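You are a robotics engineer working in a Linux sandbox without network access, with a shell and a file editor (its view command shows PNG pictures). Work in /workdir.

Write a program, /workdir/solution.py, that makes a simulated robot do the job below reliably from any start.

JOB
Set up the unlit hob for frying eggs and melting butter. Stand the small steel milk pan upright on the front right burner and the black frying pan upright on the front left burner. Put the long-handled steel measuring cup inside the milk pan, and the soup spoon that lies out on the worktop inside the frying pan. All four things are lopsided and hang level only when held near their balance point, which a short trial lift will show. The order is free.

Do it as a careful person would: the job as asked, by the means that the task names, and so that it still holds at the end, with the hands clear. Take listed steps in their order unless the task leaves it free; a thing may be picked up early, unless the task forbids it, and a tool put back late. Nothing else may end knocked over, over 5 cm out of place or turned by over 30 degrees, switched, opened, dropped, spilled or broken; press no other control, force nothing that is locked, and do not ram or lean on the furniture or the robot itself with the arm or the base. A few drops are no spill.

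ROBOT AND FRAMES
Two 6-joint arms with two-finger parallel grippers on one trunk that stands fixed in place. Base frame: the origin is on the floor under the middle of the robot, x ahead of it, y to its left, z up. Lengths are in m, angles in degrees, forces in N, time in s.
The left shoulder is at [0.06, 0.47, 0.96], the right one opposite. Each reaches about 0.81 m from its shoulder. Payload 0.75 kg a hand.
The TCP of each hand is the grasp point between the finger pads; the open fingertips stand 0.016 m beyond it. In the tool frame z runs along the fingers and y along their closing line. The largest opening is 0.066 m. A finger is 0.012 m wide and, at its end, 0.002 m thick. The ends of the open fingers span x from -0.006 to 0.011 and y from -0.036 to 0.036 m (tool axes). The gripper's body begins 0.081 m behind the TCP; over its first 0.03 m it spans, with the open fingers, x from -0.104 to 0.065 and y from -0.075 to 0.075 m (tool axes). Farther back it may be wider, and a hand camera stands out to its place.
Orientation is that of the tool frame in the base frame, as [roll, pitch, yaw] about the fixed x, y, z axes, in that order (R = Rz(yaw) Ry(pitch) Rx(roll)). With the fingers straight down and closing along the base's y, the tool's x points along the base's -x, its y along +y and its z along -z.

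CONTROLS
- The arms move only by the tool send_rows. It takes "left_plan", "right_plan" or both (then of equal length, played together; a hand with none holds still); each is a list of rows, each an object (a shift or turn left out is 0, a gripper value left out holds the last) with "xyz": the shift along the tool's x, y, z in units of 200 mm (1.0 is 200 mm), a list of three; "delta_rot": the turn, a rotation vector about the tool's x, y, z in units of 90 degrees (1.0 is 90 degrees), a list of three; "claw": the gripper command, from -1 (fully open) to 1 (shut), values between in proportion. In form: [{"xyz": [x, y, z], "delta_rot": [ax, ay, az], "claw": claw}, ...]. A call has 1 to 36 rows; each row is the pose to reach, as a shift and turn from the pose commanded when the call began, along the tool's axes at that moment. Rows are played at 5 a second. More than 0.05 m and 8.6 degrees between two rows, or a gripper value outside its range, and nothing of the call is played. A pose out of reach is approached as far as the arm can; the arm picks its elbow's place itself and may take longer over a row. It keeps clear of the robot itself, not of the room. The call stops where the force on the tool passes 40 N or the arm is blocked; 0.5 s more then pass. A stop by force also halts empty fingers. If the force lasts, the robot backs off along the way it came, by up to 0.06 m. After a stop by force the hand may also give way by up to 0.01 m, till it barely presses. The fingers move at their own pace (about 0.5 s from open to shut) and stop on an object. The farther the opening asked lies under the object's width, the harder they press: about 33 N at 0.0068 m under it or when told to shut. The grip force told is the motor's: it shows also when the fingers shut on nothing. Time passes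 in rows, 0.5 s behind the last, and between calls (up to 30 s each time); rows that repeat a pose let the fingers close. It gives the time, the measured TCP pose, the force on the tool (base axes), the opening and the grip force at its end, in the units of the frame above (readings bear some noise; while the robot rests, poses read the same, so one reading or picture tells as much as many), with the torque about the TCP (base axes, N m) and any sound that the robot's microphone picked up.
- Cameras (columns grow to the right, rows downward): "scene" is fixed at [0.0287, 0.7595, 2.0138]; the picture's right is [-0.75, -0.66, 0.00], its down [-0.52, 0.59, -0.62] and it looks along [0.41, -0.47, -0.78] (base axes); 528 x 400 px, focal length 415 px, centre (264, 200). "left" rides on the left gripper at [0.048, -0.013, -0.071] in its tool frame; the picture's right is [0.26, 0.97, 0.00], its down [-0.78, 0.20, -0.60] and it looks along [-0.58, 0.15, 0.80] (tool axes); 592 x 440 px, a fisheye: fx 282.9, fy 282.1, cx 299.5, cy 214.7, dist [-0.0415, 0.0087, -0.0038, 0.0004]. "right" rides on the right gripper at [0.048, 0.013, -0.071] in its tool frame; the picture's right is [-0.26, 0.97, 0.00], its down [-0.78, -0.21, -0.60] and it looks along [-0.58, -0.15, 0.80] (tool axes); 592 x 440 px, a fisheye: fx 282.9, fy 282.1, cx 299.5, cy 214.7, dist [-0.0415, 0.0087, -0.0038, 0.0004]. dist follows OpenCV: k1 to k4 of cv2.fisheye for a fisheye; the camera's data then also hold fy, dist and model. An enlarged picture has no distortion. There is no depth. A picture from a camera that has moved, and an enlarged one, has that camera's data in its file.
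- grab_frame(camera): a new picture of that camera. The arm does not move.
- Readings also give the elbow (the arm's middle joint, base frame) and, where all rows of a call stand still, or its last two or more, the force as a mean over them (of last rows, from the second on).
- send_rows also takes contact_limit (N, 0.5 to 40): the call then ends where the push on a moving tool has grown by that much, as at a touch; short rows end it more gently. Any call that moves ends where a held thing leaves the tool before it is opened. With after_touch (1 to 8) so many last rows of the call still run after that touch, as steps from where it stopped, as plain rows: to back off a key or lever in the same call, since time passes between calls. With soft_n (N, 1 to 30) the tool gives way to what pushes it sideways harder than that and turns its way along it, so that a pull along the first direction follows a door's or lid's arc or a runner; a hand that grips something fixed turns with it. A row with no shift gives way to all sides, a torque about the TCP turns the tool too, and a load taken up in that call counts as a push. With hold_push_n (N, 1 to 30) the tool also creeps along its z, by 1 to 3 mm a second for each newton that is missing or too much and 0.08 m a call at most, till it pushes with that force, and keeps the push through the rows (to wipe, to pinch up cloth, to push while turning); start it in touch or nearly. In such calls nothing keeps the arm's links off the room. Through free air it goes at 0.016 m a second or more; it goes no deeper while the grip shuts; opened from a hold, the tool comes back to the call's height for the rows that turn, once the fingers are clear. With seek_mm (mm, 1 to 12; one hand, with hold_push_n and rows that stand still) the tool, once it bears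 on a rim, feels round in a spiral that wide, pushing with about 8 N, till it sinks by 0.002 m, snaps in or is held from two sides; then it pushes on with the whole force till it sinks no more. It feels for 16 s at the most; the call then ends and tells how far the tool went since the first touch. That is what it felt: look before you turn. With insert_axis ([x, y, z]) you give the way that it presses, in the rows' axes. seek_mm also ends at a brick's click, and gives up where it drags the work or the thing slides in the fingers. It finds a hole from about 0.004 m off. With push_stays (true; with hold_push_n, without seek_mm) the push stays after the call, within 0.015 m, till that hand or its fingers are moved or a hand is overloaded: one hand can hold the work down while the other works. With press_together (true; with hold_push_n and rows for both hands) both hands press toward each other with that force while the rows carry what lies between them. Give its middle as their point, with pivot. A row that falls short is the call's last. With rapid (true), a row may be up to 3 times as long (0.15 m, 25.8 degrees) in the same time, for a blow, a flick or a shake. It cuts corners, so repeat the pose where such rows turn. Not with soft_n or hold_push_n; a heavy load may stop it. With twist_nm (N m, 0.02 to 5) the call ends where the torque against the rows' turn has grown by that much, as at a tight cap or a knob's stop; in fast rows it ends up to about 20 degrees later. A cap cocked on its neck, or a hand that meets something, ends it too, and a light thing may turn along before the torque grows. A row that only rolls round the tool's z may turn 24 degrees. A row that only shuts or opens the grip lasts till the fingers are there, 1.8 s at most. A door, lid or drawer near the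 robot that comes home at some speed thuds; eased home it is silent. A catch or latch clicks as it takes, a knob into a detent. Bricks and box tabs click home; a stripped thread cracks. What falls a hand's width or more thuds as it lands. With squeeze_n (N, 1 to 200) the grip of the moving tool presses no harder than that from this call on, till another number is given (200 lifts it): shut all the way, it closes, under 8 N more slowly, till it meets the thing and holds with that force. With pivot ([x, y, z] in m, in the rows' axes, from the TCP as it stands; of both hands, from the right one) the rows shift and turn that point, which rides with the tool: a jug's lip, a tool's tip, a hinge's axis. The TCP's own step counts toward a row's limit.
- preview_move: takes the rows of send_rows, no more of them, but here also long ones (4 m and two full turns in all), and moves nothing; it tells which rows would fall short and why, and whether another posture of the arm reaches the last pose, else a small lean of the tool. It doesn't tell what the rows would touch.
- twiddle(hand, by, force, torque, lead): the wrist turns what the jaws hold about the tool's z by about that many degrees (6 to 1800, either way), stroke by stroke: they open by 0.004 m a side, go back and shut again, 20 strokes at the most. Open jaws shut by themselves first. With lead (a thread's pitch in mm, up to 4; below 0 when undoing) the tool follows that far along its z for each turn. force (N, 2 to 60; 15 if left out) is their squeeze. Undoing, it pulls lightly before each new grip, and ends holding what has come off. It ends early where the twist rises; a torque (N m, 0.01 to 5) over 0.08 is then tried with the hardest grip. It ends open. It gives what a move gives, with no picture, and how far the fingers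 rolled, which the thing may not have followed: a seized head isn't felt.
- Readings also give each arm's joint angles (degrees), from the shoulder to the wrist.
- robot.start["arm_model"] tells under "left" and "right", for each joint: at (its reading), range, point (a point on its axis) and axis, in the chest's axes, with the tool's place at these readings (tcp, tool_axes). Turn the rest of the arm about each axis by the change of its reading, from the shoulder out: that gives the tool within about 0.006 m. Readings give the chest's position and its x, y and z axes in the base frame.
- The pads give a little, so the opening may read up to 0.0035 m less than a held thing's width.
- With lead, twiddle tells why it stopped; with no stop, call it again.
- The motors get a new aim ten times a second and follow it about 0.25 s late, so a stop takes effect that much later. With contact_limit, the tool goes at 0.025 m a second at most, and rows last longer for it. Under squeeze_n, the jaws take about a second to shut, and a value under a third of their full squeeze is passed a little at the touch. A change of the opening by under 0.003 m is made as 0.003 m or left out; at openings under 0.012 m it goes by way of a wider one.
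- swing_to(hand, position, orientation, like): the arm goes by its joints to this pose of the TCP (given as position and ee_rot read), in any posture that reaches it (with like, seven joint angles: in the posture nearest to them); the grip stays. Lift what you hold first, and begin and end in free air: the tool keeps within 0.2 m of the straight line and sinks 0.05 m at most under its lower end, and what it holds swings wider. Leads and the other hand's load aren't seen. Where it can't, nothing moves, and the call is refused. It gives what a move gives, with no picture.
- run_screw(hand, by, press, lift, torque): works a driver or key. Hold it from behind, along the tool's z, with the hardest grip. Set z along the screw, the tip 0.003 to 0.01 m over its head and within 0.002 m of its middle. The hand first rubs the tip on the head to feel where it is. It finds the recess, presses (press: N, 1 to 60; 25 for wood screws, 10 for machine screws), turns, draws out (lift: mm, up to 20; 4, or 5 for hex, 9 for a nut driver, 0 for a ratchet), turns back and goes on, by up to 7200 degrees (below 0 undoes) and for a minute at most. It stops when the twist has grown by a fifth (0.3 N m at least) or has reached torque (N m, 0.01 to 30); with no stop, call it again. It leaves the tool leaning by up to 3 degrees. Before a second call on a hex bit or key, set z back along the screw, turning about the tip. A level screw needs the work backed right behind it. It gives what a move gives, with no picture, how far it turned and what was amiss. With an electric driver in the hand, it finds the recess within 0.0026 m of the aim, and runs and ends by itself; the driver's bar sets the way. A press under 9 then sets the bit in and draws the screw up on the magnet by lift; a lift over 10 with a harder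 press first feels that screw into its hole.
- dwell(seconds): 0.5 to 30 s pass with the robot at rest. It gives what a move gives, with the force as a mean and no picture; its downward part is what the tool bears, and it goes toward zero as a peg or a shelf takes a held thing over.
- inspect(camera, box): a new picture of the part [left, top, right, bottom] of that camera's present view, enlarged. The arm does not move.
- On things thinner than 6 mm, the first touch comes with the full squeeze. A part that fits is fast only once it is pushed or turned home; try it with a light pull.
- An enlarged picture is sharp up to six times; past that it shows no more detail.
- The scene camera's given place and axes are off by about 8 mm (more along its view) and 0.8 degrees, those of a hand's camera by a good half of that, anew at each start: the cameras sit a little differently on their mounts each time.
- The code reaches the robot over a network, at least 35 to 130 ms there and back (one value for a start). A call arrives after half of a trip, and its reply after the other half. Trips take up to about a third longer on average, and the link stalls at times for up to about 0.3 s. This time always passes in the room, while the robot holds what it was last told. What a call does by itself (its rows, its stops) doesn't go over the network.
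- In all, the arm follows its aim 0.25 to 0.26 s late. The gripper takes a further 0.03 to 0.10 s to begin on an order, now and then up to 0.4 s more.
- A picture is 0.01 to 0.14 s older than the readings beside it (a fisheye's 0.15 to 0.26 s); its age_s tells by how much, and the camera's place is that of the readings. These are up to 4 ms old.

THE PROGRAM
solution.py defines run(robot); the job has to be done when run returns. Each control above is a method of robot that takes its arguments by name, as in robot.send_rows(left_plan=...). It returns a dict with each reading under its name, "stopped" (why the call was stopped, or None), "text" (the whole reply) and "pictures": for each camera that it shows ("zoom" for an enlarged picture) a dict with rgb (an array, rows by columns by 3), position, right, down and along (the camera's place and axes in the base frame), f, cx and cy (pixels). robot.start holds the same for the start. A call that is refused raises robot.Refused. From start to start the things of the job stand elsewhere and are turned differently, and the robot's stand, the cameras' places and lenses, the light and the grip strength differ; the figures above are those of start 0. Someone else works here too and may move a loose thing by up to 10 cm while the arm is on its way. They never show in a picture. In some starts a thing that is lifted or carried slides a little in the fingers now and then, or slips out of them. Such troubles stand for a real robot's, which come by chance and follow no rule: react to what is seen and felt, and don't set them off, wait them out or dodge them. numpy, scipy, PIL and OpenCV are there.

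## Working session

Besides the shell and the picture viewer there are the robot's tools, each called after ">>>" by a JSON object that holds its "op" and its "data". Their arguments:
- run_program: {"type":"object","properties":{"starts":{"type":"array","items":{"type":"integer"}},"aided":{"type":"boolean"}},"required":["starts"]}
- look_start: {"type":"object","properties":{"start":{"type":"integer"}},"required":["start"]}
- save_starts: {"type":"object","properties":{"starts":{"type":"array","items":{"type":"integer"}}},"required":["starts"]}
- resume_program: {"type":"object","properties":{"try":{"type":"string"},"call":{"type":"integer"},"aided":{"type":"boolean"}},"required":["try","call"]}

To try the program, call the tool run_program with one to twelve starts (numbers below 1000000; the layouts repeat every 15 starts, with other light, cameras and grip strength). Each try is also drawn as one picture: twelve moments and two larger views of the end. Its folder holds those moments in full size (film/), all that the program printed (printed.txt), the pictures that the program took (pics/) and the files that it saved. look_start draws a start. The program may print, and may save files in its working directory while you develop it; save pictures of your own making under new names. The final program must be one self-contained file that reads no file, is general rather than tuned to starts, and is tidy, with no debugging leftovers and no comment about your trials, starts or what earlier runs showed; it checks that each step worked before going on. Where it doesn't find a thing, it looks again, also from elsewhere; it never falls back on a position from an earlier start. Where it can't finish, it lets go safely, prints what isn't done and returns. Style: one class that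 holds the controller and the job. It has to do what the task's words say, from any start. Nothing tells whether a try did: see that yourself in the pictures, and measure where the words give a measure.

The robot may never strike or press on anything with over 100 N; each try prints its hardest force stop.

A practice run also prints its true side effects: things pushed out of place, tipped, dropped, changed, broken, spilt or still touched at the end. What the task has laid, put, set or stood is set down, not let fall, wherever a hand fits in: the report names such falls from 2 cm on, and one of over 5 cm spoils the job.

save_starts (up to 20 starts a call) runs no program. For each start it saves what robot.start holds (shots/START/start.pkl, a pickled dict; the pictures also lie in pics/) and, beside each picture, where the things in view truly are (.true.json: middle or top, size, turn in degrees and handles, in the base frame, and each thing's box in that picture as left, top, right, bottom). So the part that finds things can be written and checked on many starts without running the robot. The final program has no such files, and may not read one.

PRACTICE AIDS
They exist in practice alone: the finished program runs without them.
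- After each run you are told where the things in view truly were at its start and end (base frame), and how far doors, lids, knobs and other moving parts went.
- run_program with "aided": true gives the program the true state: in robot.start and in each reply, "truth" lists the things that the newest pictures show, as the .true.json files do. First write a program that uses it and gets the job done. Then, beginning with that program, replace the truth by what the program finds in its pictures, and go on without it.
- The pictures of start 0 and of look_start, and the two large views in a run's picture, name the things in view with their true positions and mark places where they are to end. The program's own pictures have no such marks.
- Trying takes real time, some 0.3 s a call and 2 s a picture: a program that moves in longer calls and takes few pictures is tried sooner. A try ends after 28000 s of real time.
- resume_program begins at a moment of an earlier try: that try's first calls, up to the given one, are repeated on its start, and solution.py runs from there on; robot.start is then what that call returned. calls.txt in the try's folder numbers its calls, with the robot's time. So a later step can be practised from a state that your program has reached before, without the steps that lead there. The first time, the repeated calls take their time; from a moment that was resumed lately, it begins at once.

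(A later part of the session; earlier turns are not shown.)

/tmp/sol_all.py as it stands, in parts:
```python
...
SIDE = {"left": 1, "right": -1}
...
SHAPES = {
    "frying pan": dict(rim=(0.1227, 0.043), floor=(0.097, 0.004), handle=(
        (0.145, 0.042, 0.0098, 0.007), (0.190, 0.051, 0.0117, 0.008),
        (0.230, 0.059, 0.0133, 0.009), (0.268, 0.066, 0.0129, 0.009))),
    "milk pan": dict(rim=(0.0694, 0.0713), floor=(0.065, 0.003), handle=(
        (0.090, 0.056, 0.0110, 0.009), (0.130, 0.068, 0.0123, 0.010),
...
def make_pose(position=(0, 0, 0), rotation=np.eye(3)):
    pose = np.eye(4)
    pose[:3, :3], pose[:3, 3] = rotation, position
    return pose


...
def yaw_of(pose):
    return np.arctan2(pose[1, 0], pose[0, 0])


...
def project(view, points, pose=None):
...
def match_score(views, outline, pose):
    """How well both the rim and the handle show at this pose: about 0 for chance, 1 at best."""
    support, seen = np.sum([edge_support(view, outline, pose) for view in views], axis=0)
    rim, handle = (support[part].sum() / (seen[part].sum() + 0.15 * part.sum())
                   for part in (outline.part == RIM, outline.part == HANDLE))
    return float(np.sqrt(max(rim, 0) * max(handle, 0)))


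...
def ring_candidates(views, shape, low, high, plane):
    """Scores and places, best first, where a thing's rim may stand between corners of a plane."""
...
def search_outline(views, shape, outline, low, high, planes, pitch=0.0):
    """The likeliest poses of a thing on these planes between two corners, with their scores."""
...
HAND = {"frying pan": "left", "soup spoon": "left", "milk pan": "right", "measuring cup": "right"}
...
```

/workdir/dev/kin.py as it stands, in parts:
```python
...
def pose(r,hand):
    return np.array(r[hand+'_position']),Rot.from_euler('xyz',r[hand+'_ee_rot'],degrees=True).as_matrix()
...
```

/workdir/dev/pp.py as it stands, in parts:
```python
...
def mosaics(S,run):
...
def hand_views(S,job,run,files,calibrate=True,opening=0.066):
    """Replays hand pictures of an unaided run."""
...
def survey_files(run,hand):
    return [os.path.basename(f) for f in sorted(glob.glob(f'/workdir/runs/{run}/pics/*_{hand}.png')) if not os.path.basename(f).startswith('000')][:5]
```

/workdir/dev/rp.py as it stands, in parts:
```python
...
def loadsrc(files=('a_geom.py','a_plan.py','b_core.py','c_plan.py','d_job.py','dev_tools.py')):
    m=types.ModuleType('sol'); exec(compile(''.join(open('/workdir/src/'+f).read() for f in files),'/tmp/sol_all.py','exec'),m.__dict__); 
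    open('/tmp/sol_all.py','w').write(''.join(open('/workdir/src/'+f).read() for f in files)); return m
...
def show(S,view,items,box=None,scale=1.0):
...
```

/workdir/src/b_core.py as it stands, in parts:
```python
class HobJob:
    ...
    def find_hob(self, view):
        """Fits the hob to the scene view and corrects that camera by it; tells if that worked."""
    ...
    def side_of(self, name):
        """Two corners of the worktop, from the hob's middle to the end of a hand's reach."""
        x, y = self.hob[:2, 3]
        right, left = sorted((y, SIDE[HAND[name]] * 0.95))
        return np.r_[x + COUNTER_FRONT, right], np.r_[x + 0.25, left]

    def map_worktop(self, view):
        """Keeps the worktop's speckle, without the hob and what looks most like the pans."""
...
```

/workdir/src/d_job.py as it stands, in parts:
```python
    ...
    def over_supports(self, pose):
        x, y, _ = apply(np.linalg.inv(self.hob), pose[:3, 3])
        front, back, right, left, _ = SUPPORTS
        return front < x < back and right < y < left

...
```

>>> {"op": "run_program", "data": {"starts": [61,62,63,64,65,66,67,68,69,70,71,72]}}

```text
start 61: the program ran to its end; ended at 280 s after 289 calls; force stops 0; side effects: none; picture: runs/029_start61/film.png
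truly, at the start (base frame, m): milk pan middle [0.474, -0.535, 0.959], turned 152.0 degrees; front right burner top [0.587, -0.31, 0.957], turned -90.0 degrees; frying pan middle [0.55, 0.497, 0.948], turned 90.0 degrees; front left burner top [0.585, 0.14, 0.957], turned -90.0 degrees; measuring cup middle [0.399, -0.783, 0.936], turned 104.0 degrees; soup spoon middle [0.42, 0.6, 0.919], turned 0.0 degrees; back right burner knob middle [0.448, -0.151, 0.93], turned to 0.0 degrees (shut 0.0, open 180.0); front right burner knob middle [0.448, -0.217, 0.93], turned to 0.0 degrees (shut 0.0, open 180.0); middle burner knob middle [0.448, -0.085, 0.93], turned to 0.0 degrees (shut 0.0, open 180.0); back left burner knob middle [0.448, -0.019, 0.93], turned to 0.0 degrees (shut 0.0, open 180.0); oven temperature knob middle [0.316, -0.205, 0.812], turned to 0.0 degrees (shut 0.0, open 290.0); front left burner knob middle [0.448, 0.047, 0.93], turned to 0.0 degrees (shut 0.0, open 180.0); oven function knob middle [0.316, -0.015, 0.812], turned to 0.0 degrees (shut 0.0, open 180.0); front right burner cap middle [0.585, -0.31, 0.938], turned -90.0 degrees; boiled egg middle [0.802, 0.376, 1.063], turned 0.0 degrees; front left burner cap middle [0.585, 0.14, 0.938], turned -90.0 degrees
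truly, at the end (base frame, m): milk pan middle [0.509, -0.306, 1.006], turned 180.0 degrees; front right burner top [0.587, -0.31, 0.957], turned -90.0 degrees; frying pan middle [0.588, 0.216, 0.995], turned 88.0 degrees; front left burner top [0.585, 0.14, 0.957], turned -90.0 degrees; measuring cup middle [0.56, -0.335, 1.0], turned -134.0 degrees; soup spoon middle [0.581, 0.142, 0.971], turned -32.0 degrees; oven temperature knob middle [0.316, -0.205, 0.812], turned to 0.0 degrees (shut 0.0, open 290.0); front right burner knob middle [0.448, -0.217, 0.93], turned to 0.0 degrees (shut 0.0, open 180.0); back right burner knob middle [0.448, -0.151, 0.93], turned to 0.0 degrees (shut 0.0, open 180.0); middle burner knob middle [0.448, -0.085, 0.93], turned to 0.0 degrees (shut 0.0, open 180.0)
truly, parts that move: back right burner knob turns from 0 (shut) to 180 (open) degrees: 0 at the start, 0 to 0 on the way, 0 at the end; front right burner knob turns from 0 (shut) to 180 (open) degrees: 0 at the start, 0 to 0 on the way, 0 at the end; middle burner knob turns from 0 (shut) to 180 (open) degrees: 0 at the start, 0 to 0 on the way, 0 at the end; back left burner knob turns from 0 (shut) to 180 (open) degrees: 0 at the start, 0 to 0 on the way, 0 at the end; oven temperature knob turns from 0 (shut) to 290 (open) degrees: 0 at the start, 0 to 0 on the way, 0 at the end; front left burner knob turns from 0 (shut) to 180 (open) degrees: 0 at the start, 0 to 0 on the way, 0 at the end; oven function knob turns from 0 (shut) to 180 (open) degrees: 0 at the start, 0 to 0 on the way, 0 at the end; built-in fridge door turns from 0 (shut) to 90 (open) degrees: 0 at the start, 0 to 0 on the way, 0 at the end

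start 62: the program ran to its end; ended at 327 s after 332 calls; force stops 1, the hardest at 43 N; side effects: none; picture: runs/029_start62/film.png
truly, at the start (base frame, m): milk pan middle [0.506, -0.51, 0.959], turned -5.0 degrees; front right burner top [0.585, -0.26, 0.957], turned -90.0 degrees; frying pan middle [0.55, 0.547, 0.948], turned 90.0 degrees; front left burner top [0.585, 0.19, 0.957], turned -90.0 degrees; measuring cup middle [0.468, -0.691, 0.936], turned -145.0 degrees; soup spoon middle [0.351, 0.702, 0.919], turned -72.0 degrees; front left burner knob middle [0.448, 0.097, 0.93], turned to 0.0 degrees (shut 0.0, open 180.0); back left burner knob middle [0.448, 0.031, 0.93], turned to 0.0 degrees (shut 0.0, open 180.0); middle burner knob middle [0.448, -0.035, 0.93], turned to 0.0 degrees (shut 0.0, open 180.0); oven function knob middle [0.316, 0.035, 0.812], turned to 0.0 degrees (shut 0.0, open 180.0); back right burner knob middle [0.448, -0.101, 0.93], turned to 0.0 degrees (shut 0.0, open 180.0); front left burner cap middle [0.585, 0.19, 0.938], turned -90.0 degrees; front right burner knob middle [0.448, -0.167, 0.93], turned to 0.0 degrees (shut 0.0, open 180.0); oven temperature knob middle [0.316, -0.155, 0.812], turned to -0.0 degrees (shut 0.0, open 290.0)
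truly, at the end (base frame, m): milk pan middle [0.584, -0.336, 1.006], turned -90.0 degrees; front right burner top [0.585, -0.26, 0.957], turned -90.0 degrees; frying pan middle [0.592, 0.251, 0.995], turned 82.0 degrees; front left burner top [0.585, 0.189, 0.957], turned -90.0 degrees; measuring cup middle [0.559, -0.277, 1.0], turned -150.0 degrees; soup spoon middle [0.576, 0.176, 0.971], turned -37.0 degrees; oven temperature knob middle [0.316, -0.155, 0.812], turned to -0.0 degrees (shut 0.0, open 290.0); front right burner knob middle [0.448, -0.167, 0.93], turned to 0.0 degrees (shut 0.0, open 180.0); back right burner knob middle [0.448, -0.101, 0.93], turned to 0.0 degrees (shut 0.0, open 180.0); front left burner knob middle [0.448, 0.097, 0.93], turned to 0.0 degrees (shut 0.0, open 180.0); middle burner knob middle [0.448, -0.035, 0.93], turned to 0.0 degrees (shut 0.0, open 180.0)
truly, parts that move: front left burner knob turns from 0 (shut) to 180 (open) degrees: 0 at the start, 0 to 0 on the way, 0 at the end; back left burner knob turns from 0 (shut) to 180 (open) degrees: 0 at the start, 0 to 0 on the way, 0 at the end; middle burner knob turns from 0 (shut) to 180 (open) degrees: 0 at the start, 0 to 0 on the way, 0 at the end; oven function knob turns from 0 (shut) to 180 (open) degrees: 0 at the start, 0 to 0 on the way, 0 at the end; back right burner knob turns from 0 (shut) to 180 (open) degrees: 0 at the start, 0 to 0 on the way, 0 at the end; front right burner knob turns from 0 (shut) to 180 (open) degrees: 0 at the start, 0 to 0 on the way, 0 at the end; oven temperature knob turns from 0 (shut) to 290 (open) degrees: -0 at the start, -0 to -0 on the way, -0 at the end; built-in fridge door turns from 0 (shut) to 90 (open) degrees: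 0 at the start, 0 to 0 on the way, 0 at the end

start 63: the program ran to its end; ended at 308 s after 329 calls; force stops 0; side effects: none; picture: runs/029_start63/film.png
truly, at the start (base frame, m): milk pan middle [0.393, -0.528, 0.959], turned -176.0 degrees; front right burner top [0.585, -0.31, 0.957], turned -90.0 degrees; frying pan middle [0.55, 0.497, 0.948], turned 90.0 degrees; front left burner top [0.585, 0.14, 0.957], turned -90.0 degrees; measuring cup middle [0.48, -0.723, 0.936], turned 48.0 degrees; soup spoon middle [0.372, 0.644, 0.919], turned -90.0 degrees; back right burner knob middle [0.448, -0.151, 0.93], turned to 0.0 degrees (shut 0.0, open 180.0); front right burner knob middle [0.448, -0.217, 0.93], turned to 0.0 degrees (shut 0.0, open 180.0); middle burner knob middle [0.448, -0.085, 0.93], turned to 0.0 degrees (shut 0.0, open 180.0); back left burner knob middle [0.448, -0.019, 0.93], turned to 0.0 degrees (shut 0.0, open 180.0); oven temperature knob middle [0.316, -0.205, 0.812], turned to -0.0 degrees (shut 0.0, open 290.0); front left burner knob middle [0.448, 0.047, 0.93], turned to 0.0 degrees (shut 0.0, open 180.0); front right burner cap middle [0.585, -0.31, 0.938], turned -90.0 degrees; oven function knob middle [0.316, -0.015, 0.812], turned to -0.0 degrees (shut 0.0, open 180.0)
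truly, at the end (base frame, m): milk pan middle [0.507, -0.309, 1.006], turned 178.0 degrees; front right burner top [0.585, -0.31, 0.957], turned -90.0 degrees; frying pan middle [0.585, 0.211, 0.995], turned 89.0 degrees; front left burner top [0.585, 0.139, 0.957], turned -90.0 degrees; measuring cup middle [0.607, -0.309, 0.999], turned 14.0 degrees; soup spoon middle [0.583, 0.133, 0.971], turned -30.0 degrees; oven temperature knob middle [0.316, -0.205, 0.812], turned to -0.0 degrees (shut 0.0, open 290.0); front right burner knob middle [0.448, -0.217, 0.93], turned to 0.0 degrees (shut 0.0, open 180.0); back right burner knob middle [0.448, -0.151, 0.93], turned to 0.0 degrees (shut 0.0, open 180.0); middle burner knob middle [0.448, -0.085, 0.93], turned to 0.0 degrees (shut 0.0, open 180.0); oven function knob middle [0.316, -0.015, 0.812], turned to -0.0 degrees (shut 0.0, open 180.0)
truly, parts that move: back right burner knob turns from 0 (shut) to 180 (open) degrees: 0 at the start, 0 to 0 on the way, 0 at the end; front right burner knob turns from 0 (shut) to 180 (open) degrees: 0 at the start, 0 to 0 on the way, 0 at the end; middle burner knob turns from 0 (shut) to 180 (open) degrees: 0 at the start, 0 to 0 on the way, 0 at the end; back left burner knob turns from 0 (shut) to 180 (open) degrees: 0 at the start, 0 to 0 on the way, 0 at the end; oven temperature knob turns from 0 (shut) to 290 (open) degrees: -0 at the start, -0 to -0 on the way, -0 at the end; front left burner knob turns from 0 (shut) to 180 (open) degrees: 0 at the start, 0 to 0 on the way, 0 at the end; oven function knob turns from 0 (shut) to 180 (open) degrees: -0 at the start, -0 to -0 on the way, -0 at the end; kettle switch turns from 0 (shut) to 14 (open) degrees: 0 at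 the start, 0 to 0 on the way, 0 at the end

start 64: the program ran to its end; ended at 241 s after 272 calls; force stops 0; side effects: none; picture: runs/029_start64/film.png
truly, at the start (base frame, m): milk pan middle [0.409, -0.476, 0.959], turned 3.0 degrees; front right burner top [0.535, -0.26, 0.957], turned -90.0 degrees; frying pan middle [0.528, 0.52, 0.948], turned 92.0 degrees; front left burner top [0.535, 0.19, 0.957], turned -90.0 degrees; measuring cup middle [0.346, -0.768, 0.936], turned -166.0 degrees; soup spoon middle [0.309, 0.73, 0.919], turned 110.0 degrees; front left burner knob middle [0.398, 0.097, 0.93], turned to 0.0 degrees (shut 0.0, open 180.0); back left burner knob middle [0.398, 0.031, 0.93], turned to 0.0 degrees (shut 0.0, open 180.0); back right burner knob middle [0.398, -0.101, 0.93], turned to 0.0 degrees (shut 0.0, open 180.0); front right burner knob middle [0.398, -0.167, 0.93], turned to 0.0 degrees (shut 0.0, open 180.0); middle burner knob middle [0.398, -0.035, 0.93], turned to 0.0 degrees (shut 0.0, open 180.0); oven temperature knob middle [0.266, -0.155, 0.812], turned to -0.0 degrees (shut 0.0, open 290.0); oven function knob middle [0.266, 0.035, 0.812], turned to -0.0 degrees (shut 0.0, open 180.0); front left burner cap middle [0.535, 0.19, 0.938], turned -90.0 degrees; front right burner cap middle [0.535, -0.26, 0.938], turned -90.0 degrees; left pan support middle [0.64, 0.188, 0.938], turned -90.0 degrees
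truly, at the end (base frame, m): milk pan middle [0.533, -0.335, 1.006], turned -91.0 degrees; front right burner top [0.535, -0.26, 0.957], turned -90.0 degrees; frying pan middle [0.536, 0.265, 0.995], turned 89.0 degrees; front left burner top [0.535, 0.19, 0.957], turned -90.0 degrees; measuring cup middle [0.501, -0.27, 1.0], turned -167.0 degrees; soup spoon middle [0.533, 0.193, 0.971], turned 118.0 degrees; oven temperature knob middle [0.266, -0.155, 0.812], turned to -0.0 degrees (shut 0.0, open 290.0); front right burner knob middle [0.398, -0.167, 0.93], turned to 0.0 degrees (shut 0.0, open 180.0); back right burner knob middle [0.398, -0.101, 0.93], turned to 0.0 degrees (shut 0.0, open 180.0); front left burner knob middle [0.398, 0.097, 0.93], turned to 0.0 degrees (shut 0.0, open 180.0); middle burner knob middle [0.398, -0.035, 0.93], turned to 0.0 degrees (shut 0.0, open 180.0); back left burner knob middle [0.398, 0.031, 0.93], turned to 0.0 degrees (shut 0.0, open 180.0)
truly, parts that move: front left burner knob turns from 0 (shut) to 180 (open) degrees: 0 at the start, 0 to 0 on the way, 0 at the end; back left burner knob turns from 0 (shut) to 180 (open) degrees: 0 at the start, 0 to 0 on the way, 0 at the end; back right burner knob turns from 0 (shut) to 180 (open) degrees: 0 at the start, 0 to 0 on the way, 0 at the end; front right burner knob turns from 0 (shut) to 180 (open) degrees: 0 at the start, 0 to 0 on the way, 0 at the end; middle burner knob turns from 0 (shut) to 180 (open) degrees: 0 at the start, 0 to 0 on the way, 0 at the end; oven temperature knob turns from 0 (shut) to 290 (open) degrees: -0 at the start, -0 to -0 on the way, -0 at the end; oven function knob turns from 0 (shut) to 180 (open) degrees: -0 at the start,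 -0 to -0 on the way, -0 at the end; kettle switch turns from 0 (shut) to 14 (open) degrees: -0 at the start, -0 to -0 on the way, -0 at the end

start 65: the program ran to its end; ended at 285 s after 299 calls; force stops 0; side effects: none; picture: runs/029_start65/film.png
truly, at the start (base frame, m): milk pan middle [0.448, -0.513, 0.959], turned -13.0 degrees; front right burner top [0.535, -0.26, 0.957], turned -90.0 degrees; frying pan middle [0.5, 0.547, 0.948], turned 90.0 degrees; front left burner top [0.535, 0.19, 0.957], turned -90.0 degrees; measuring cup middle [0.434, -0.747, 0.936], turned 12.0 degrees; soup spoon middle [0.341, 0.67, 0.919], turned -90.0 degrees; front right burner knob middle [0.398, -0.167, 0.93], turned to 0.0 degrees (shut 0.0, open 180.0); back right burner knob middle [0.398, -0.101, 0.93], turned to 0.0 degrees (shut 0.0, open 180.0); front left burner knob middle [0.398, 0.097, 0.93], turned to 0.0 degrees (shut 0.0, open 180.0); back left burner knob middle [0.398, 0.031, 0.93], turned to 0.0 degrees (shut 0.0, open 180.0); middle burner knob middle [0.398, -0.035, 0.93], turned to 0.0 degrees (shut 0.0, open 180.0); front right burner cap middle [0.535, -0.26, 0.938], turned -90.0 degrees; oven temperature knob middle [0.266, -0.155, 0.812], turned to -0.0 degrees (shut 0.0, open 290.0); oven function knob middle [0.266, 0.035, 0.812], turned to -0.0 degrees (shut 0.0, open 180.0); front left burner cap middle [0.535, 0.19, 0.938], turned -90.0 degrees; right pan support middle [0.64, -0.258, 0.938], turned -90.0 degrees
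truly, at the end (base frame, m): milk pan middle [0.524, -0.334, 1.006], turned -91.0 degrees; front right burner top [0.535, -0.26, 0.957], turned -90.0 degrees; frying pan middle [0.537, 0.264, 0.995], turned 87.0 degrees; front left burner top [0.535, 0.19, 0.957], turned -90.0 degrees; measuring cup middle [0.555, -0.253, 0.999], turned 15.0 degrees; soup spoon middle [0.532, 0.187, 0.971], turned -63.0 degrees; oven temperature knob middle [0.266, -0.155, 0.812], turned to -0.0 degrees (shut 0.0, open 290.0); front right burner knob middle [0.398, -0.167, 0.93], turned to 0.0 degrees (shut 0.0, open 180.0); back right burner knob middle [0.398, -0.101, 0.93], turned to 0.0 degrees (shut 0.0, open 180.0); front left burner knob middle [0.398, 0.097, 0.93], turned to 0.0 degrees (shut 0.0, open 180.0); middle burner knob middle [0.398, -0.035, 0.93], turned to 0.0 degrees (shut 0.0, open 180.0); oven function knob middle [0.266, 0.035, 0.812], turned to -0.0 degrees (shut 0.0, open 180.0); back left burner knob middle [0.398, 0.031, 0.93], turned to 0.0 degrees (shut 0.0, open 180.0)
truly, parts that move: front right burner knob turns from 0 (shut) to 180 (open) degrees: 0 at the start, 0 to 0 on the way, 0 at the end; back right burner knob turns from 0 (shut) to 180 (open) degrees: 0 at the start, 0 to 0 on the way, 0 at the end; front left burner knob turns from 0 (shut) to 180 (open) degrees: 0 at the start, 0 to 0 on the way, 0 at the end; back left burner knob turns from 0 (shut) to 180 (open) degrees: 0 at the start, 0 to 0 on the way, 0 at the end; middle burner knob turns from 0 (shut) to 180 (open) degrees: 0 at the start, 0 to 0 on the way, 0 at the end; oven temperature knob turns from 0 (shut) to 290 (open) degrees: -0 at the start, -0 to -0 on the way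, -0 at the end; oven function knob turns from 0 (shut) to 180 (open) degrees: -0 at the start, -0 to -0 on the way, -0 at the end; built-in fridge door turns from 0 (shut) to 90 (open) degrees: 0 at the start, 0 to 0 on the way, 0 at the end

start 66: the program ran to its end; ended at 256 s after 273 calls; force stops 0; side effects: none; picture: runs/029_start66/film.png
truly, at the start (base frame, m): milk pan middle [0.407, -0.466, 0.959], turned -178.0 degrees; front right burner top [0.585, -0.21, 0.957], turned -90.0 degrees; frying pan middle [0.55, 0.597, 0.948], turned 90.0 degrees; front left burner top [0.585, 0.24, 0.957], turned -90.0 degrees; measuring cup middle [0.375, -0.674, 0.936], turned -170.0 degrees; soup spoon middle [0.339, 0.714, 0.919], turned 98.0 degrees; front left burner knob middle [0.448, 0.147, 0.93], turned to 0.0 degrees (shut 0.0, open 180.0); back left burner knob middle [0.448, 0.081, 0.93], turned to 0.0 degrees (shut 0.0, open 180.0); middle burner knob middle [0.448, 0.015, 0.93], turned to 0.0 degrees (shut 0.0, open 180.0); oven function knob middle [0.316, 0.085, 0.812], turned to -0.0 degrees (shut 0.0, open 180.0); front right burner knob middle [0.448, -0.117, 0.93], turned to 0.0 degrees (shut 0.0, open 180.0); front left burner cap middle [0.585, 0.24, 0.938], turned -90.0 degrees; oven temperature knob middle [0.316, -0.105, 0.812], turned to 0.0 degrees (shut 0.0, open 290.0); kettle switch middle [0.672, -0.633, 0.948], turned to 0.0 degrees (shut 0.0, open 14.0); top cutlery drawer middle [0.528, -0.605, 0.775], slid to 0.0 (shut 0.0, open 0.433)
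truly, at the end (base frame, m): milk pan middle [0.513, -0.207, 1.006], turned 177.0 degrees; frying pan middle [0.585, 0.316, 0.995], turned 89.0 degrees; front left burner top [0.585, 0.24, 0.957], turned -90.0 degrees; measuring cup middle [0.56, -0.24, 1.0], turned -140.0 degrees; soup spoon middle [0.581, 0.238, 0.971], turned -16.0 degrees; oven temperature knob middle [0.316, -0.105, 0.812], turned to 0.0 degrees (shut 0.0, open 290.0); oven function knob middle [0.316, 0.085, 0.812], turned to -0.0 degrees (shut 0.0, open 180.0); front right burner knob middle [0.448, -0.117, 0.93], turned to 0.0 degrees (shut 0.0, open 180.0); front left burner knob middle [0.448, 0.147, 0.93], turned to 0.0 degrees (shut 0.0, open 180.0); back left burner knob middle [0.448, 0.081, 0.93], turned to 0.0 degrees (shut 0.0, open 180.0); back right burner knob middle [0.448, -0.051, 0.93], turned to 0.0 degrees (shut 0.0, open 180.0)
truly, parts that move: front left burner knob turns from 0 (shut) to 180 (open) degrees: 0 at the start, 0 to 0 on the way, 0 at the end; back left burner knob turns from 0 (shut) to 180 (open) degrees: 0 at the start, 0 to 0 on the way, 0 at the end; middle burner knob turns from 0 (shut) to 180 (open) degrees: 0 at the start, 0 to 0 on the way, 0 at the end; oven function knob turns from 0 (shut) to 180 (open) degrees: -0 at the start, -0 to -0 on the way, -0 at the end; front right burner knob turns from 0 (shut) to 180 (open) degrees: 0 at the start, 0 to 0 on the way, 0 at the end; oven temperature knob turns from 0 (shut) to 290 (open) degrees: 0 at the start, 0 to 0 on the way, 0 at the end; kettle switch turns from 0 (shut) to 14 (open) degrees: 0 at the start, 0 to 0 on the way, 0 at the end; top cutlery drawer slides from 0 (shut) to 433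 (open) mm: 0 at the start, 0 to 0 on the way, 0 at the end

start 67: the program ran to its end; ended at 299 s after 285 calls; force stops 0; side effects: none; picture: runs/029_start67/film.png
truly, at the start (base frame, m): milk pan middle [0.398, -0.477, 0.959], turned 178.0 degrees; front right burner top [0.585, -0.26, 0.957], turned -90.0 degrees; frying pan middle [0.55, 0.547, 0.948], turned 90.0 degrees; front left burner top [0.585, 0.19, 0.957], turned -90.0 degrees; measuring cup middle [0.471, -0.762, 0.936], turned -47.0 degrees; soup spoon middle [0.348, 0.62, 0.919], turned 85.0 degrees; front right burner knob middle [0.448, -0.167, 0.93], turned to 0.0 degrees (shut 0.0, open 180.0); back right burner knob middle [0.448, -0.101, 0.93], turned to 0.0 degrees (shut 0.0, open 180.0); front left burner knob middle [0.448, 0.097, 0.93], turned to 0.0 degrees (shut 0.0, open 180.0); back left burner knob middle [0.448, 0.031, 0.93], turned to 0.0 degrees (shut 0.0, open 180.0); middle burner knob middle [0.448, -0.035, 0.93], turned to 0.0 degrees (shut 0.0, open 180.0); oven temperature knob middle [0.316, -0.155, 0.812], turned to 0.0 degrees (shut 0.0, open 290.0); oven function knob middle [0.316, 0.035, 0.812], turned to -0.0 degrees (shut 0.0, open 180.0); front right burner cap middle [0.585, -0.26, 0.938], turned -90.0 degrees; front left burner cap middle [0.585, 0.19, 0.938], turned -90.0 degrees; right pan support middle [0.69, -0.258, 0.938], turned -90.0 degrees
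truly, at the end (base frame, m): milk pan middle [0.504, -0.257, 1.006], turned 177.0 degrees; front right burner top [0.585, -0.26, 0.957], turned -90.0 degrees; frying pan middle [0.585, 0.264, 0.995], turned 89.0 degrees; front left burner top [0.585, 0.19, 0.957], turned -90.0 degrees; measuring cup middle [0.604, -0.255, 0.999], turned 17.0 degrees; soup spoon middle [0.582, 0.187, 0.971], turned -31.0 degrees; oven temperature knob middle [0.316, -0.155, 0.812], turned to 0.0 degrees (shut 0.0, open 290.0); front right burner knob middle [0.448, -0.167, 0.93], turned to 0.0 degrees (shut 0.0, open 180.0); back right burner knob middle [0.448, -0.101, 0.93], turned to 0.0 degrees (shut 0.0, open 180.0); front left burner knob middle [0.448, 0.097, 0.93], turned to 0.0 degrees (shut 0.0, open 180.0); middle burner knob middle [0.448, -0.035, 0.93], turned to 0.0 degrees (shut 0.0, open 180.0)
truly, parts that move: front right burner knob turns from 0 (shut) to 180 (open) degrees: 0 at the start, 0 to 0 on the way, 0 at the end; back right burner knob turns from 0 (shut) to 180 (open) degrees: 0 at the start, 0 to 0 on the way, 0 at the end; front left burner knob turns from 0 (shut) to 180 (open) degrees: 0 at the start, 0 to 0 on the way, 0 at the end; back left burner knob turns from 0 (shut) to 180 (open) degrees: 0 at the start, 0 to 0 on the way, 0 at the end; middle burner knob turns from 0 (shut) to 180 (open) degrees: 0 at the start, 0 to 0 on the way, 0 at the end; oven temperature knob turns from 0 (shut) to 290 (open) degrees: 0 at the start, 0 to 0 on the way, 0 at the end; oven function knob turns from 0 (shut) to 180 (open) degrees: -0 at the start, -0 to -0 on the way, -0 at the end; built-in fridge door turns from 0 (shut) to 90 (open) degrees: 0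 at the start, 0 to 0 on the way, 0 at the end

start 68: the program ran to its end; ended at 248 s after 271 calls; force stops 0; side effects: none; picture: runs/029_start68/film.png
truly, at the start (base frame, m): milk pan middle [0.389, -0.55, 0.959], turned -177.0 degrees; front right burner top [0.535, -0.31, 0.957], turned -90.0 degrees; frying pan middle [0.436, 0.404, 0.948], turned 175.0 degrees; front left burner top [0.535, 0.14, 0.957], turned -90.0 degrees; measuring cup middle [0.367, -0.718, 0.936], turned -166.0 degrees; soup spoon middle [0.37, 0.6, 0.919], turned 0.0 degrees; back right burner knob middle [0.398, -0.151, 0.93], turned to 0.0 degrees (shut 0.0, open 180.0); front right burner knob middle [0.398, -0.217, 0.93], turned to 0.0 degrees (shut 0.0, open 180.0); middle burner knob middle [0.398, -0.085, 0.93], turned to 0.0 degrees (shut 0.0, open 180.0); front left burner knob middle [0.398, 0.047, 0.93], turned to 0.0 degrees (shut 0.0, open 180.0); back left burner knob middle [0.398, -0.019, 0.93], turned to 0.0 degrees (shut 0.0, open 180.0); front left burner cap middle [0.535, 0.14, 0.938], turned -90.0 degrees; front right burner cap middle [0.535, -0.31, 0.938], turned -90.0 degrees; oven temperature knob middle [0.266, -0.205, 0.812], turned to -0.0 degrees (shut 0.0, open 290.0); right pan support middle [0.64, -0.308, 0.938], turned -90.0 degrees; middle pan support middle [0.661, -0.085, 0.938], turned -90.0 degrees
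truly, at the end (base frame, m): milk pan middle [0.458, -0.31, 1.006], turned -179.0 degrees; front right burner top [0.535, -0.31, 0.957], turned -90.0 degrees; frying pan middle [0.456, 0.142, 0.995], turned 179.0 degrees; front left burner top [0.535, 0.14, 0.957], turned -90.0 degrees; measuring cup middle [0.508, -0.337, 1.0], turned -134.0 degrees; soup spoon middle [0.533, 0.142, 0.971], turned 1.0 degrees; oven temperature knob middle [0.266, -0.205, 0.812], turned to -0.0 degrees (shut 0.0, open 290.0); front right burner knob middle [0.398, -0.217, 0.93], turned to 0.0 degrees (shut 0.0, open 180.0); back right burner knob middle [0.398, -0.151, 0.93], turned to 0.0 degrees (shut 0.0, open 180.0); middle burner knob middle [0.398, -0.085, 0.93], turned to 0.0 degrees (shut 0.0, open 180.0); front left burner knob middle [0.398, 0.047, 0.93], turned to 0.0 degrees (shut 0.0, open 180.0); back left burner knob middle [0.398, -0.019, 0.93], turned to 0.0 degrees (shut 0.0, open 180.0)
truly, parts that move: back right burner knob turns from 0 (shut) to 180 (open) degrees: 0 at the start, 0 to 0 on the way, 0 at the end; front right burner knob turns from 0 (shut) to 180 (open) degrees: 0 at the start, 0 to 0 on the way, 0 at the end; middle burner knob turns from 0 (shut) to 180 (open) degrees: 0 at the start, 0 to 0 on the way, 0 at the end; front left burner knob turns from 0 (shut) to 180 (open) degrees: 0 at the start, 0 to 0 on the way, 0 at the end; back left burner knob turns from 0 (shut) to 180 (open) degrees: 0 at the start, 0 to 0 on the way, 0 at the end; oven temperature knob turns from 0 (shut) to 290 (open) degrees: -0 at the start, -0 to -0 on the way, -0 at the end; oven function knob turns from 0 (shut) to 180 (open) degrees: -0 at the start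, -0 to -0 on the way, -0 at the end; kettle switch turns from 0 (shut) to 14 (open) degrees: -0 at the start, -0 to -0 on the way, -0 at the end

start 69: the program ran to its end; ended at 263 s after 228 calls; force stops 0; side effects: none; picture: runs/029_start69/film.png
truly, at the start (base frame, m): milk pan middle [0.309, -0.407, 0.959], turned 95.0 degrees; front right burner top [0.535, -0.26, 0.957], turned -90.0 degrees; frying pan middle [0.5, 0.547, 0.948], turned 90.0 degrees; front left burner top [0.535, 0.19, 0.957], turned -90.0 degrees; measuring cup middle [0.328, -0.816, 0.936], turned -110.0 degrees; soup spoon middle [0.298, 0.609, 0.919], turned -79.0 degrees; front right burner knob middle [0.398, -0.167, 0.93], turned to 0.0 degrees (shut 0.0, open 180.0); back right burner knob middle [0.398, -0.101, 0.93], turned to 0.0 degrees (shut 0.0, open 180.0); front left burner knob middle [0.398, 0.097, 0.93], turned to 0.0 degrees (shut 0.0, open 180.0); back left burner knob middle [0.398, 0.031, 0.93], turned to 0.0 degrees (shut 0.0, open 180.0); middle burner knob middle [0.398, -0.035, 0.93], turned to 0.0 degrees (shut 0.0, open 180.0); front right burner cap middle [0.535, -0.26, 0.938], turned -90.0 degrees; oven function knob middle [0.266, 0.035, 0.812], turned to -0.0 degrees (shut 0.0, open 180.0); oven temperature knob middle [0.266, -0.155, 0.812], turned to -0.0 degrees (shut 0.0, open 290.0); front left burner cap middle [0.535, 0.19, 0.938], turned -90.0 degrees; right pan support middle [0.64, -0.258, 0.938], turned -90.0 degrees
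truly, at the end (base frame, m): milk pan middle [0.309, -0.407, 0.959], turned 95.0 degrees; front right burner top [0.535, -0.26, 0.957], turned -90.0 degrees; frying pan middle [0.536, 0.268, 0.995], turned 89.0 degrees; front left burner top [0.535, 0.19, 0.957], turned -90.0 degrees; soup spoon middle [0.541, 0.188, 0.971], turned -33.0 degrees; oven temperature knob middle [0.266, -0.155, 0.812], turned to -0.0 degrees (shut 0.0, open 290.0); front right burner knob middle [0.398, -0.167, 0.93], turned to 0.0 degrees (shut 0.0, open 180.0); front left burner knob middle [0.398, 0.097, 0.93], turned to 0.0 degrees (shut 0.0, open 180.0); oven function knob middle [0.266, 0.035, 0.812], turned to -0.0 degrees (shut 0.0, open 180.0); middle burner knob middle [0.398, -0.035, 0.93], turned to 0.0 degrees (shut 0.0, open 180.0)
truly, parts that move: front right burner knob turns from 0 (shut) to 180 (open) degrees: 0 at the start, 0 to 0 on the way, 0 at the end; back right burner knob turns from 0 (shut) to 180 (open) degrees: 0 at the start, 0 to 0 on the way, 0 at the end; front left burner knob turns from 0 (shut) to 180 (open) degrees: 0 at the start, 0 to 0 on the way, 0 at the end; back left burner knob turns from 0 (shut) to 180 (open) degrees: 0 at the start, 0 to 0 on the way, 0 at the end; middle burner knob turns from 0 (shut) to 180 (open) degrees: 0 at the start, 0 to 0 on the way, 0 at the end; oven function knob turns from 0 (shut) to 180 (open) degrees: -0 at the start, -0 to -0 on the way, -0 at the end; oven temperature knob turns from 0 (shut) to 290 (open) degrees: -0 at the start, -0 to -0 on the way, -0 at the end; built-in fridge door turns from 0 (shut) to 90 (open) degrees: 0 at the start, 0 to 0 on the way, 0 at the end
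Not done: the milk pan isn't seen in its place.
Not done: the measuring cup isn't seen in its place.

start 70: the program ran to its end; ended at 297 s after 292 calls; force stops 0; side effects: none; picture: runs/029_start70/film.png
truly, at the start (base frame, m): milk pan middle [0.473, -0.425, 0.959], turned 90.0 degrees; front right burner top [0.585, -0.26, 0.957], turned -90.0 degrees; frying pan middle [0.55, 0.547, 0.948], turned 90.0 degrees; front left burner top [0.585, 0.19, 0.957], turned -90.0 degrees; measuring cup middle [0.488, -0.706, 0.936], turned 108.0 degrees; soup spoon middle [0.356, 0.671, 0.919], turned 103.0 degrees; front left burner knob middle [0.448, 0.097, 0.93], turned to 0.0 degrees (shut 0.0, open 180.0); back right burner knob middle [0.448, -0.101, 0.93], turned to 0.0 degrees (shut 0.0, open 180.0); front right burner knob middle [0.448, -0.167, 0.93], turned to 0.0 degrees (shut 0.0, open 180.0); back left burner knob middle [0.448, 0.031, 0.93], turned to 0.0 degrees (shut 0.0, open 180.0); middle burner knob middle [0.448, -0.035, 0.93], turned to 0.0 degrees (shut 0.0, open 180.0); oven temperature knob middle [0.316, -0.155, 0.812], turned to -0.0 degrees (shut 0.0, open 290.0); oven function knob middle [0.316, 0.035, 0.812], turned to 0.0 degrees (shut 0.0, open 180.0); front left burner cap middle [0.585, 0.19, 0.938], turned -90.0 degrees; front right burner cap middle [0.585, -0.26, 0.938], turned -90.0 degrees
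truly, at the end (base frame, m): milk pan middle [0.59, -0.184, 1.006], turned 89.0 degrees; front right burner top [0.585, -0.26, 0.957], turned -90.0 degrees; frying pan middle [0.583, 0.268, 0.995], turned 89.0 degrees; front left burner top [0.585, 0.19, 0.957], turned -90.0 degrees; measuring cup middle [0.55, -0.268, 1.0], turned -166.0 degrees; soup spoon middle [0.578, 0.192, 0.971], turned 149.0 degrees; oven temperature knob middle [0.316, -0.155, 0.812], turned to -0.0 degrees (shut 0.0, open 290.0); front right burner knob middle [0.448, -0.167, 0.93], turned to 0.0 degrees (shut 0.0, open 180.0); front left burner knob middle [0.448, 0.097, 0.93], turned to 0.0 degrees (shut 0.0, open 180.0); back right burner knob middle [0.448, -0.101, 0.93], turned to 0.0 degrees (shut 0.0, open 180.0); middle burner knob middle [0.448, -0.035, 0.93], turned to 0.0 degrees (shut 0.0, open 180.0); back left burner knob middle [0.448, 0.031, 0.93], turned to 0.0 degrees (shut 0.0, open 180.0)
truly, parts that move: front left burner knob turns from 0 (shut) to 180 (open) degrees: 0 at the start, 0 to 0 on the way, 0 at the end; back right burner knob turns from 0 (shut) to 180 (open) degrees: 0 at the start, 0 to 0 on the way, 0 at the end; front right burner knob turns from 0 (shut) to 180 (open) degrees: 0 at the start, 0 to 0 on the way, 0 at the end; back left burner knob turns from 0 (shut) to 180 (open) degrees: 0 at the start, 0 to 0 on the way, 0 at the end; middle burner knob turns from 0 (shut) to 180 (open) degrees: 0 at the start, 0 to 0 on the way, 0 at the end; oven temperature knob turns from 0 (shut) to 290 (open) degrees: -0 at the start, -0 to -0 on the way, -0 at the end; oven function knob turns from 0 (shut) to 180 (open) degrees: 0 at the start, 0 to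 0 on the way, 0 at the end; built-in fridge door turns from 0 (shut) to 90 (open) degrees: 0 at the start, 0 to 0 on the way, 0 at the end

start 71: the program ran to its end; ended at 238 s after 261 calls; force stops 0; side effects: none; picture: runs/029_start71/film.png
truly, at the start (base frame, m): milk pan middle [0.416, -0.51, 0.959], turned 174.0 degrees; front right burner top [0.585, -0.26, 0.957], turned -90.0 degrees; frying pan middle [0.55, 0.547, 0.948], turned 90.0 degrees; front left burner top [0.585, 0.19, 0.957], turned -90.0 degrees; measuring cup middle [0.368, -0.732, 0.936], turned 156.0 degrees; soup spoon middle [0.341, 0.562, 0.919], turned -77.0 degrees; front left burner knob middle [0.448, 0.097, 0.93], turned to 0.0 degrees (shut 0.0, open 180.0); back left burner knob middle [0.448, 0.031, 0.93], turned to 0.0 degrees (shut 0.0, open 180.0); middle burner knob middle [0.448, -0.035, 0.93], turned to 0.0 degrees (shut 0.0, open 180.0); back right burner knob middle [0.448, -0.101, 0.93], turned to 0.0 degrees (shut 0.0, open 180.0); oven function knob middle [0.316, 0.035, 0.812], turned to -0.0 degrees (shut 0.0, open 180.0); front right burner knob middle [0.448, -0.167, 0.93], turned to 0.0 degrees (shut 0.0, open 180.0); front left burner cap middle [0.585, 0.19, 0.938], turned -90.0 degrees; oven temperature knob middle [0.316, -0.155, 0.812], turned to -0.0 degrees (shut 0.0, open 290.0)
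truly, at the end (base frame, m): milk pan middle [0.509, -0.256, 1.006], turned 179.0 degrees; front right burner top [0.585, -0.26, 0.957], turned -90.0 degrees; frying pan middle [0.59, 0.266, 0.995], turned 85.0 degrees; front left burner top [0.585, 0.19, 0.957], turned -90.0 degrees; measuring cup middle [0.558, -0.285, 1.0], turned -138.0 degrees; soup spoon middle [0.583, 0.189, 0.971], turned -35.0 degrees; oven temperature knob middle [0.316, -0.155, 0.812], turned to -0.0 degrees (shut 0.0, open 290.0); front right burner knob middle [0.448, -0.167, 0.93], turned to 0.0 degrees (shut 0.0, open 180.0); back right burner knob middle [0.448, -0.101, 0.93], turned to 0.0 degrees (shut 0.0, open 180.0); front left burner knob middle [0.448, 0.097, 0.93], turned to 0.0 degrees (shut 0.0, open 180.0); middle burner knob middle [0.448, -0.035, 0.93], turned to 0.0 degrees (shut 0.0, open 180.0)
truly, parts that move: front left burner knob turns from 0 (shut) to 180 (open) degrees: 0 at the start, 0 to 0 on the way, 0 at the end; back left burner knob turns from 0 (shut) to 180 (open) degrees: 0 at the start, 0 to 0 on the way, 0 at the end; middle burner knob turns from 0 (shut) to 180 (open) degrees: 0 at the start, 0 to 0 on the way, 0 at the end; back right burner knob turns from 0 (shut) to 180 (open) degrees: 0 at the start, 0 to 0 on the way, 0 at the end; oven function knob turns from 0 (shut) to 180 (open) degrees: -0 at the start, -0 to -0 on the way, -0 at the end; front right burner knob turns from 0 (shut) to 180 (open) degrees: 0 at the start, 0 to 0 on the way, 0 at the end; oven temperature knob turns from 0 (shut) to 290 (open) degrees: -0 at the start, -0 to -0 on the way, -0 at the end; built-in fridge door turns from 0 (shut) to 90 (open) degrees: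 0 at the start, 0 to 0 on the way, 0 at the end

start 72: the program ran to its end; ended at 245 s after 260 calls; force stops 0; side effects: none; picture: runs/029_start72/film.png
truly, at the start (base frame, m): milk pan middle [0.394, -0.491, 0.959], turned -169.0 degrees; front right burner top [0.585, -0.26, 0.957], turned -90.0 degrees; frying pan middle [0.55, 0.547, 0.948], turned 90.0 degrees; front left burner top [0.585, 0.19, 0.957], turned -90.0 degrees; measuring cup middle [0.49, -0.702, 0.936], turned -100.0 degrees; soup spoon middle [0.378, 0.681, 0.919], turned -90.0 degrees; front left burner knob middle [0.448, 0.097, 0.93], turned to 0.0 degrees (shut 0.0, open 180.0); back right burner knob middle [0.448, -0.101, 0.93], turned to 0.0 degrees (shut 0.0, open 180.0); front right burner knob middle [0.448, -0.167, 0.93], turned to 0.0 degrees (shut 0.0, open 180.0); back left burner knob middle [0.448, 0.031, 0.93], turned to 0.0 degrees (shut 0.0, open 180.0); middle burner knob middle [0.448, -0.035, 0.93], turned to 0.0 degrees (shut 0.0, open 180.0); oven temperature knob middle [0.316, -0.155, 0.812], turned to -0.0 degrees (shut 0.0, open 290.0); oven function knob middle [0.316, 0.035, 0.812], turned to 0.0 degrees (shut 0.0, open 180.0); front left burner cap middle [0.585, 0.19, 0.938], turned -90.0 degrees; front right burner cap middle [0.585, -0.26, 0.938], turned -90.0 degrees
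truly, at the end (base frame, m): milk pan middle [0.499, -0.258, 1.006], turned 177.0 degrees; front right burner top [0.585, -0.26, 0.957], turned -90.0 degrees; frying pan middle [0.584, 0.266, 0.995], turned 88.0 degrees; front left burner top [0.585, 0.19, 0.957], turned -90.0 degrees; measuring cup middle [0.596, -0.254, 0.999], turned 16.0 degrees; soup spoon middle [0.583, 0.191, 0.971], turned -32.0 degrees; oven temperature knob middle [0.316, -0.155, 0.812], turned to -0.0 degrees (shut 0.0, open 290.0); front right burner knob middle [0.448, -0.167, 0.93], turned to 0.0 degrees (shut 0.0, open 180.0); front left burner knob middle [0.448, 0.097, 0.93], turned to 0.0 degrees (shut 0.0, open 180.0); back right burner knob middle [0.448, -0.101, 0.93], turned to 0.0 degrees (shut 0.0, open 180.0)
truly, parts that move: front left burner knob turns from 0 (shut) to 180 (open) degrees: 0 at the start, 0 to 0 on the way, 0 at the end; back right burner knob turns from 0 (shut) to 180 (open) degrees: 0 at the start, 0 to 0 on the way, 0 at the end; front right burner knob turns from 0 (shut) to 180 (open) degrees: 0 at the start, 0 to 0 on the way, 0 at the end; back left burner knob turns from 0 (shut) to 180 (open) degrees: 0 at the start, 0 to 0 on the way, 0 at the end; middle burner knob turns from 0 (shut) to 180 (open) degrees: 0 at the start, 0 to 0 on the way, 0 at the end; oven temperature knob turns from 0 (shut) to 290 (open) degrees: -0 at the start, -0 to -0 on the way, -0 at the end; oven function knob turns from 0 (shut) to 180 (open) degrees: 0 at the start, 0 to 0 on the way, 0 at the end; built-in fridge door turns from 0 (shut) to 90 (open) degrees: 0 at the start, 0 to 0 on the way, 0 at the end
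```

```bash
cd /workdir; awk '{printf "%s:%s:%s ", $1,$2,substr($4,1,5)}' runs/029_start69/calls.txt | cut -c2200-; echo; cd dev; cat > t41.py <<'EOF'
from pp import *
S=loadsrc(); run=sys.argv[1]; name=sys.argv[2]; hand=S.HAND[name]
job,sc=next(mosaics(S,run)); print(job.find_hob(sc),job.hob[:3,3],sc.pose[:3,3]); job.map_worktop(sc)
vs=hand_views(S,job,run,survey_files(run,hand)); print(len(job.fixes[hand]),job.arm_error[hand].round(3))
views=vs+[sc]; low,high=job.side_of(name); items=[]
for level in (S.WORKTOP,S.GRATE):
    print([(round(float(s),2),p[:2,3].round(2).tolist()) for s,p in S.ring_candidates(views,S.SHAPES[name],low,high,S.make_pose(level*S.UP))[:8]])
    for s,p in S.search_outline(views,S.SHAPES[name],job.outlines[name],low,high,[S.make_pose(level*S.UP)]):
        print(level,'%.2f'%s,p[:3,3].round(3),round(np.degrees(S.yaw_of(p))),job.over_supports(p),[round(S.match_score([v],job.outlines[name],p),2) for v in views]); items.append((job.outlines[name],p,(0,255,0) if level<.92 else (0,0,255)))
ims=[show(S,v,items) for v in vs]
px=S.project(sc,np.array([.42,S.SIDE[hand]*.5,.92])).astype(int); a=show(S,sc,items)[max(px[1]-220,0):max(px[1]-220,0)+440,max(px[0]-296,0):px[0]+296]
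ims.append(cv2.resize(a,(592,440)))
cv2.imwrite('/tmp/v.png',np.vstack([np.hstack(ims[:3]),np.hstack(ims[3:])]))
EOF
python3 t41.py 029_start69 "milk pan"
```

```text
b_ 152:177.3:swing 153:177.4:grab_ 154:180.1:swing 155:180.2:grab_ 156:190.8:send_ 157:192.6:swing 158:192.8:grab_ 159:195.2:swing 160:195.3:grab_ 161:197.5:swing 162:197.6:grab_ 163:200.0:swing 164:200.2:grab_ 165:202.8:swing 166:203.0:grab_ 167:205.6:swing 168:205.7:grab_ 169:205.9:inspe 170:206.1:inspe 171:206.2:inspe 172:206.4:inspe 173:206.5:inspe 174:206.7:inspe 175:206.8:inspe 176:207.0:inspe 177:207.2:inspe 178:213.0:swing 179:213.2:inspe 180:213.9:inspe 181:215.0:send_ 182:217.3:swing 183:217.4:grab_ 184:219.9:swing 185:220.0:grab_ 186:222.1:swing 187:222.3:grab_ 188:224.7:swing 189:224.8:grab_ 190:227.5:swing 191:227.6:grab_ 192:230.3:swing 193:230.4:grab_ 194:230.6:inspe 195:230.7:inspe 196:230.9:inspe 197:231.1:inspe 198:231.3:inspe 199:231.5:inspe 200:231.7:inspe 201:231.8:inspe 202:232.0:inspe 203:237.7:swing 204:237.8:inspe 205:238.6:inspe 206:239.7:send_ 207:242.0:swing 208:242.1:grab_ 209:244.5:swing 210:244.6:grab_ 211:246.7:swing 212:246.9:grab_ 213:249.2:swing 214:249.4:grab_ 215:252.1:swing 216:252.2:grab_ 217:254.9:swing 218:255.0:grab_ 219:255.2:inspe 220:255.4:inspe 221:255.5:inspe 222:255.7:inspe 223:255.9:inspe 224:256.0:inspe 225:256.2:inspe 226:256.4:inspe 227:256.5:inspe 228:262.5:swing 

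True [ 0.55500936 -0.03871578  0.91      ] [-0.33331757  0.84939288  1.75640783]
5 [-0.016 -0.008  0.003  0.041  0.043  0.058  0.     0.005  0.007 -0.002
  0.     0.003  0.029 -0.004 -0.001]
[(0.52, [0.33, -0.48]), (0.32, [0.7, -0.18]), (0.32, [0.68, -0.17]), (0.31, [0.72, -0.18]), (0.29, [0.72, -0.16]), (0.27, [0.5, -0.16]), (0.26, [0.54, -0.17]), (0.26, [0.75, -0.51])]
0.91 0.44 [ 0.677 -0.172  0.91 ] 156 True [0.0, 0.0, 0.39, 0.0, 0.0, 0.44]
0.91 0.41 [ 0.722 -0.181  0.91 ] -70 True [0.0, 0.0, 0.44, 0.31, 0.0, 0.16]
0.91 0.39 [ 0.701 -0.183  0.91 ] -64 True [0.0, 0.0, 0.41, 0.18, 0.0, 0.2]
[(0.29, [0.59, -0.32]), (0.27, [0.62, -0.16]), (0.24, [0.62, -0.1]), (0.22, [0.46, -0.95]), (0.22, [0.29, -0.41]), (0.22, [0.45, -0.31]), (0.2, [0.62, -0.14]), (0.2, [0.63, -0.31])]
0.957 0.37 [ 0.618 -0.163  0.957] -136 True [0.0, 0.0, 0.47, 0.0, 0.0, 0.21]
0.957 0.37 [ 0.613 -0.101  0.957] 155 True [0.0, 0.0, 0.27, 0.0, 0.0, 0.41]
0.957 0.37 [ 0.634 -0.313  0.957] 154 True [0.0, 0.0, 0.43, 0.0, 0.0, 0.25]
```

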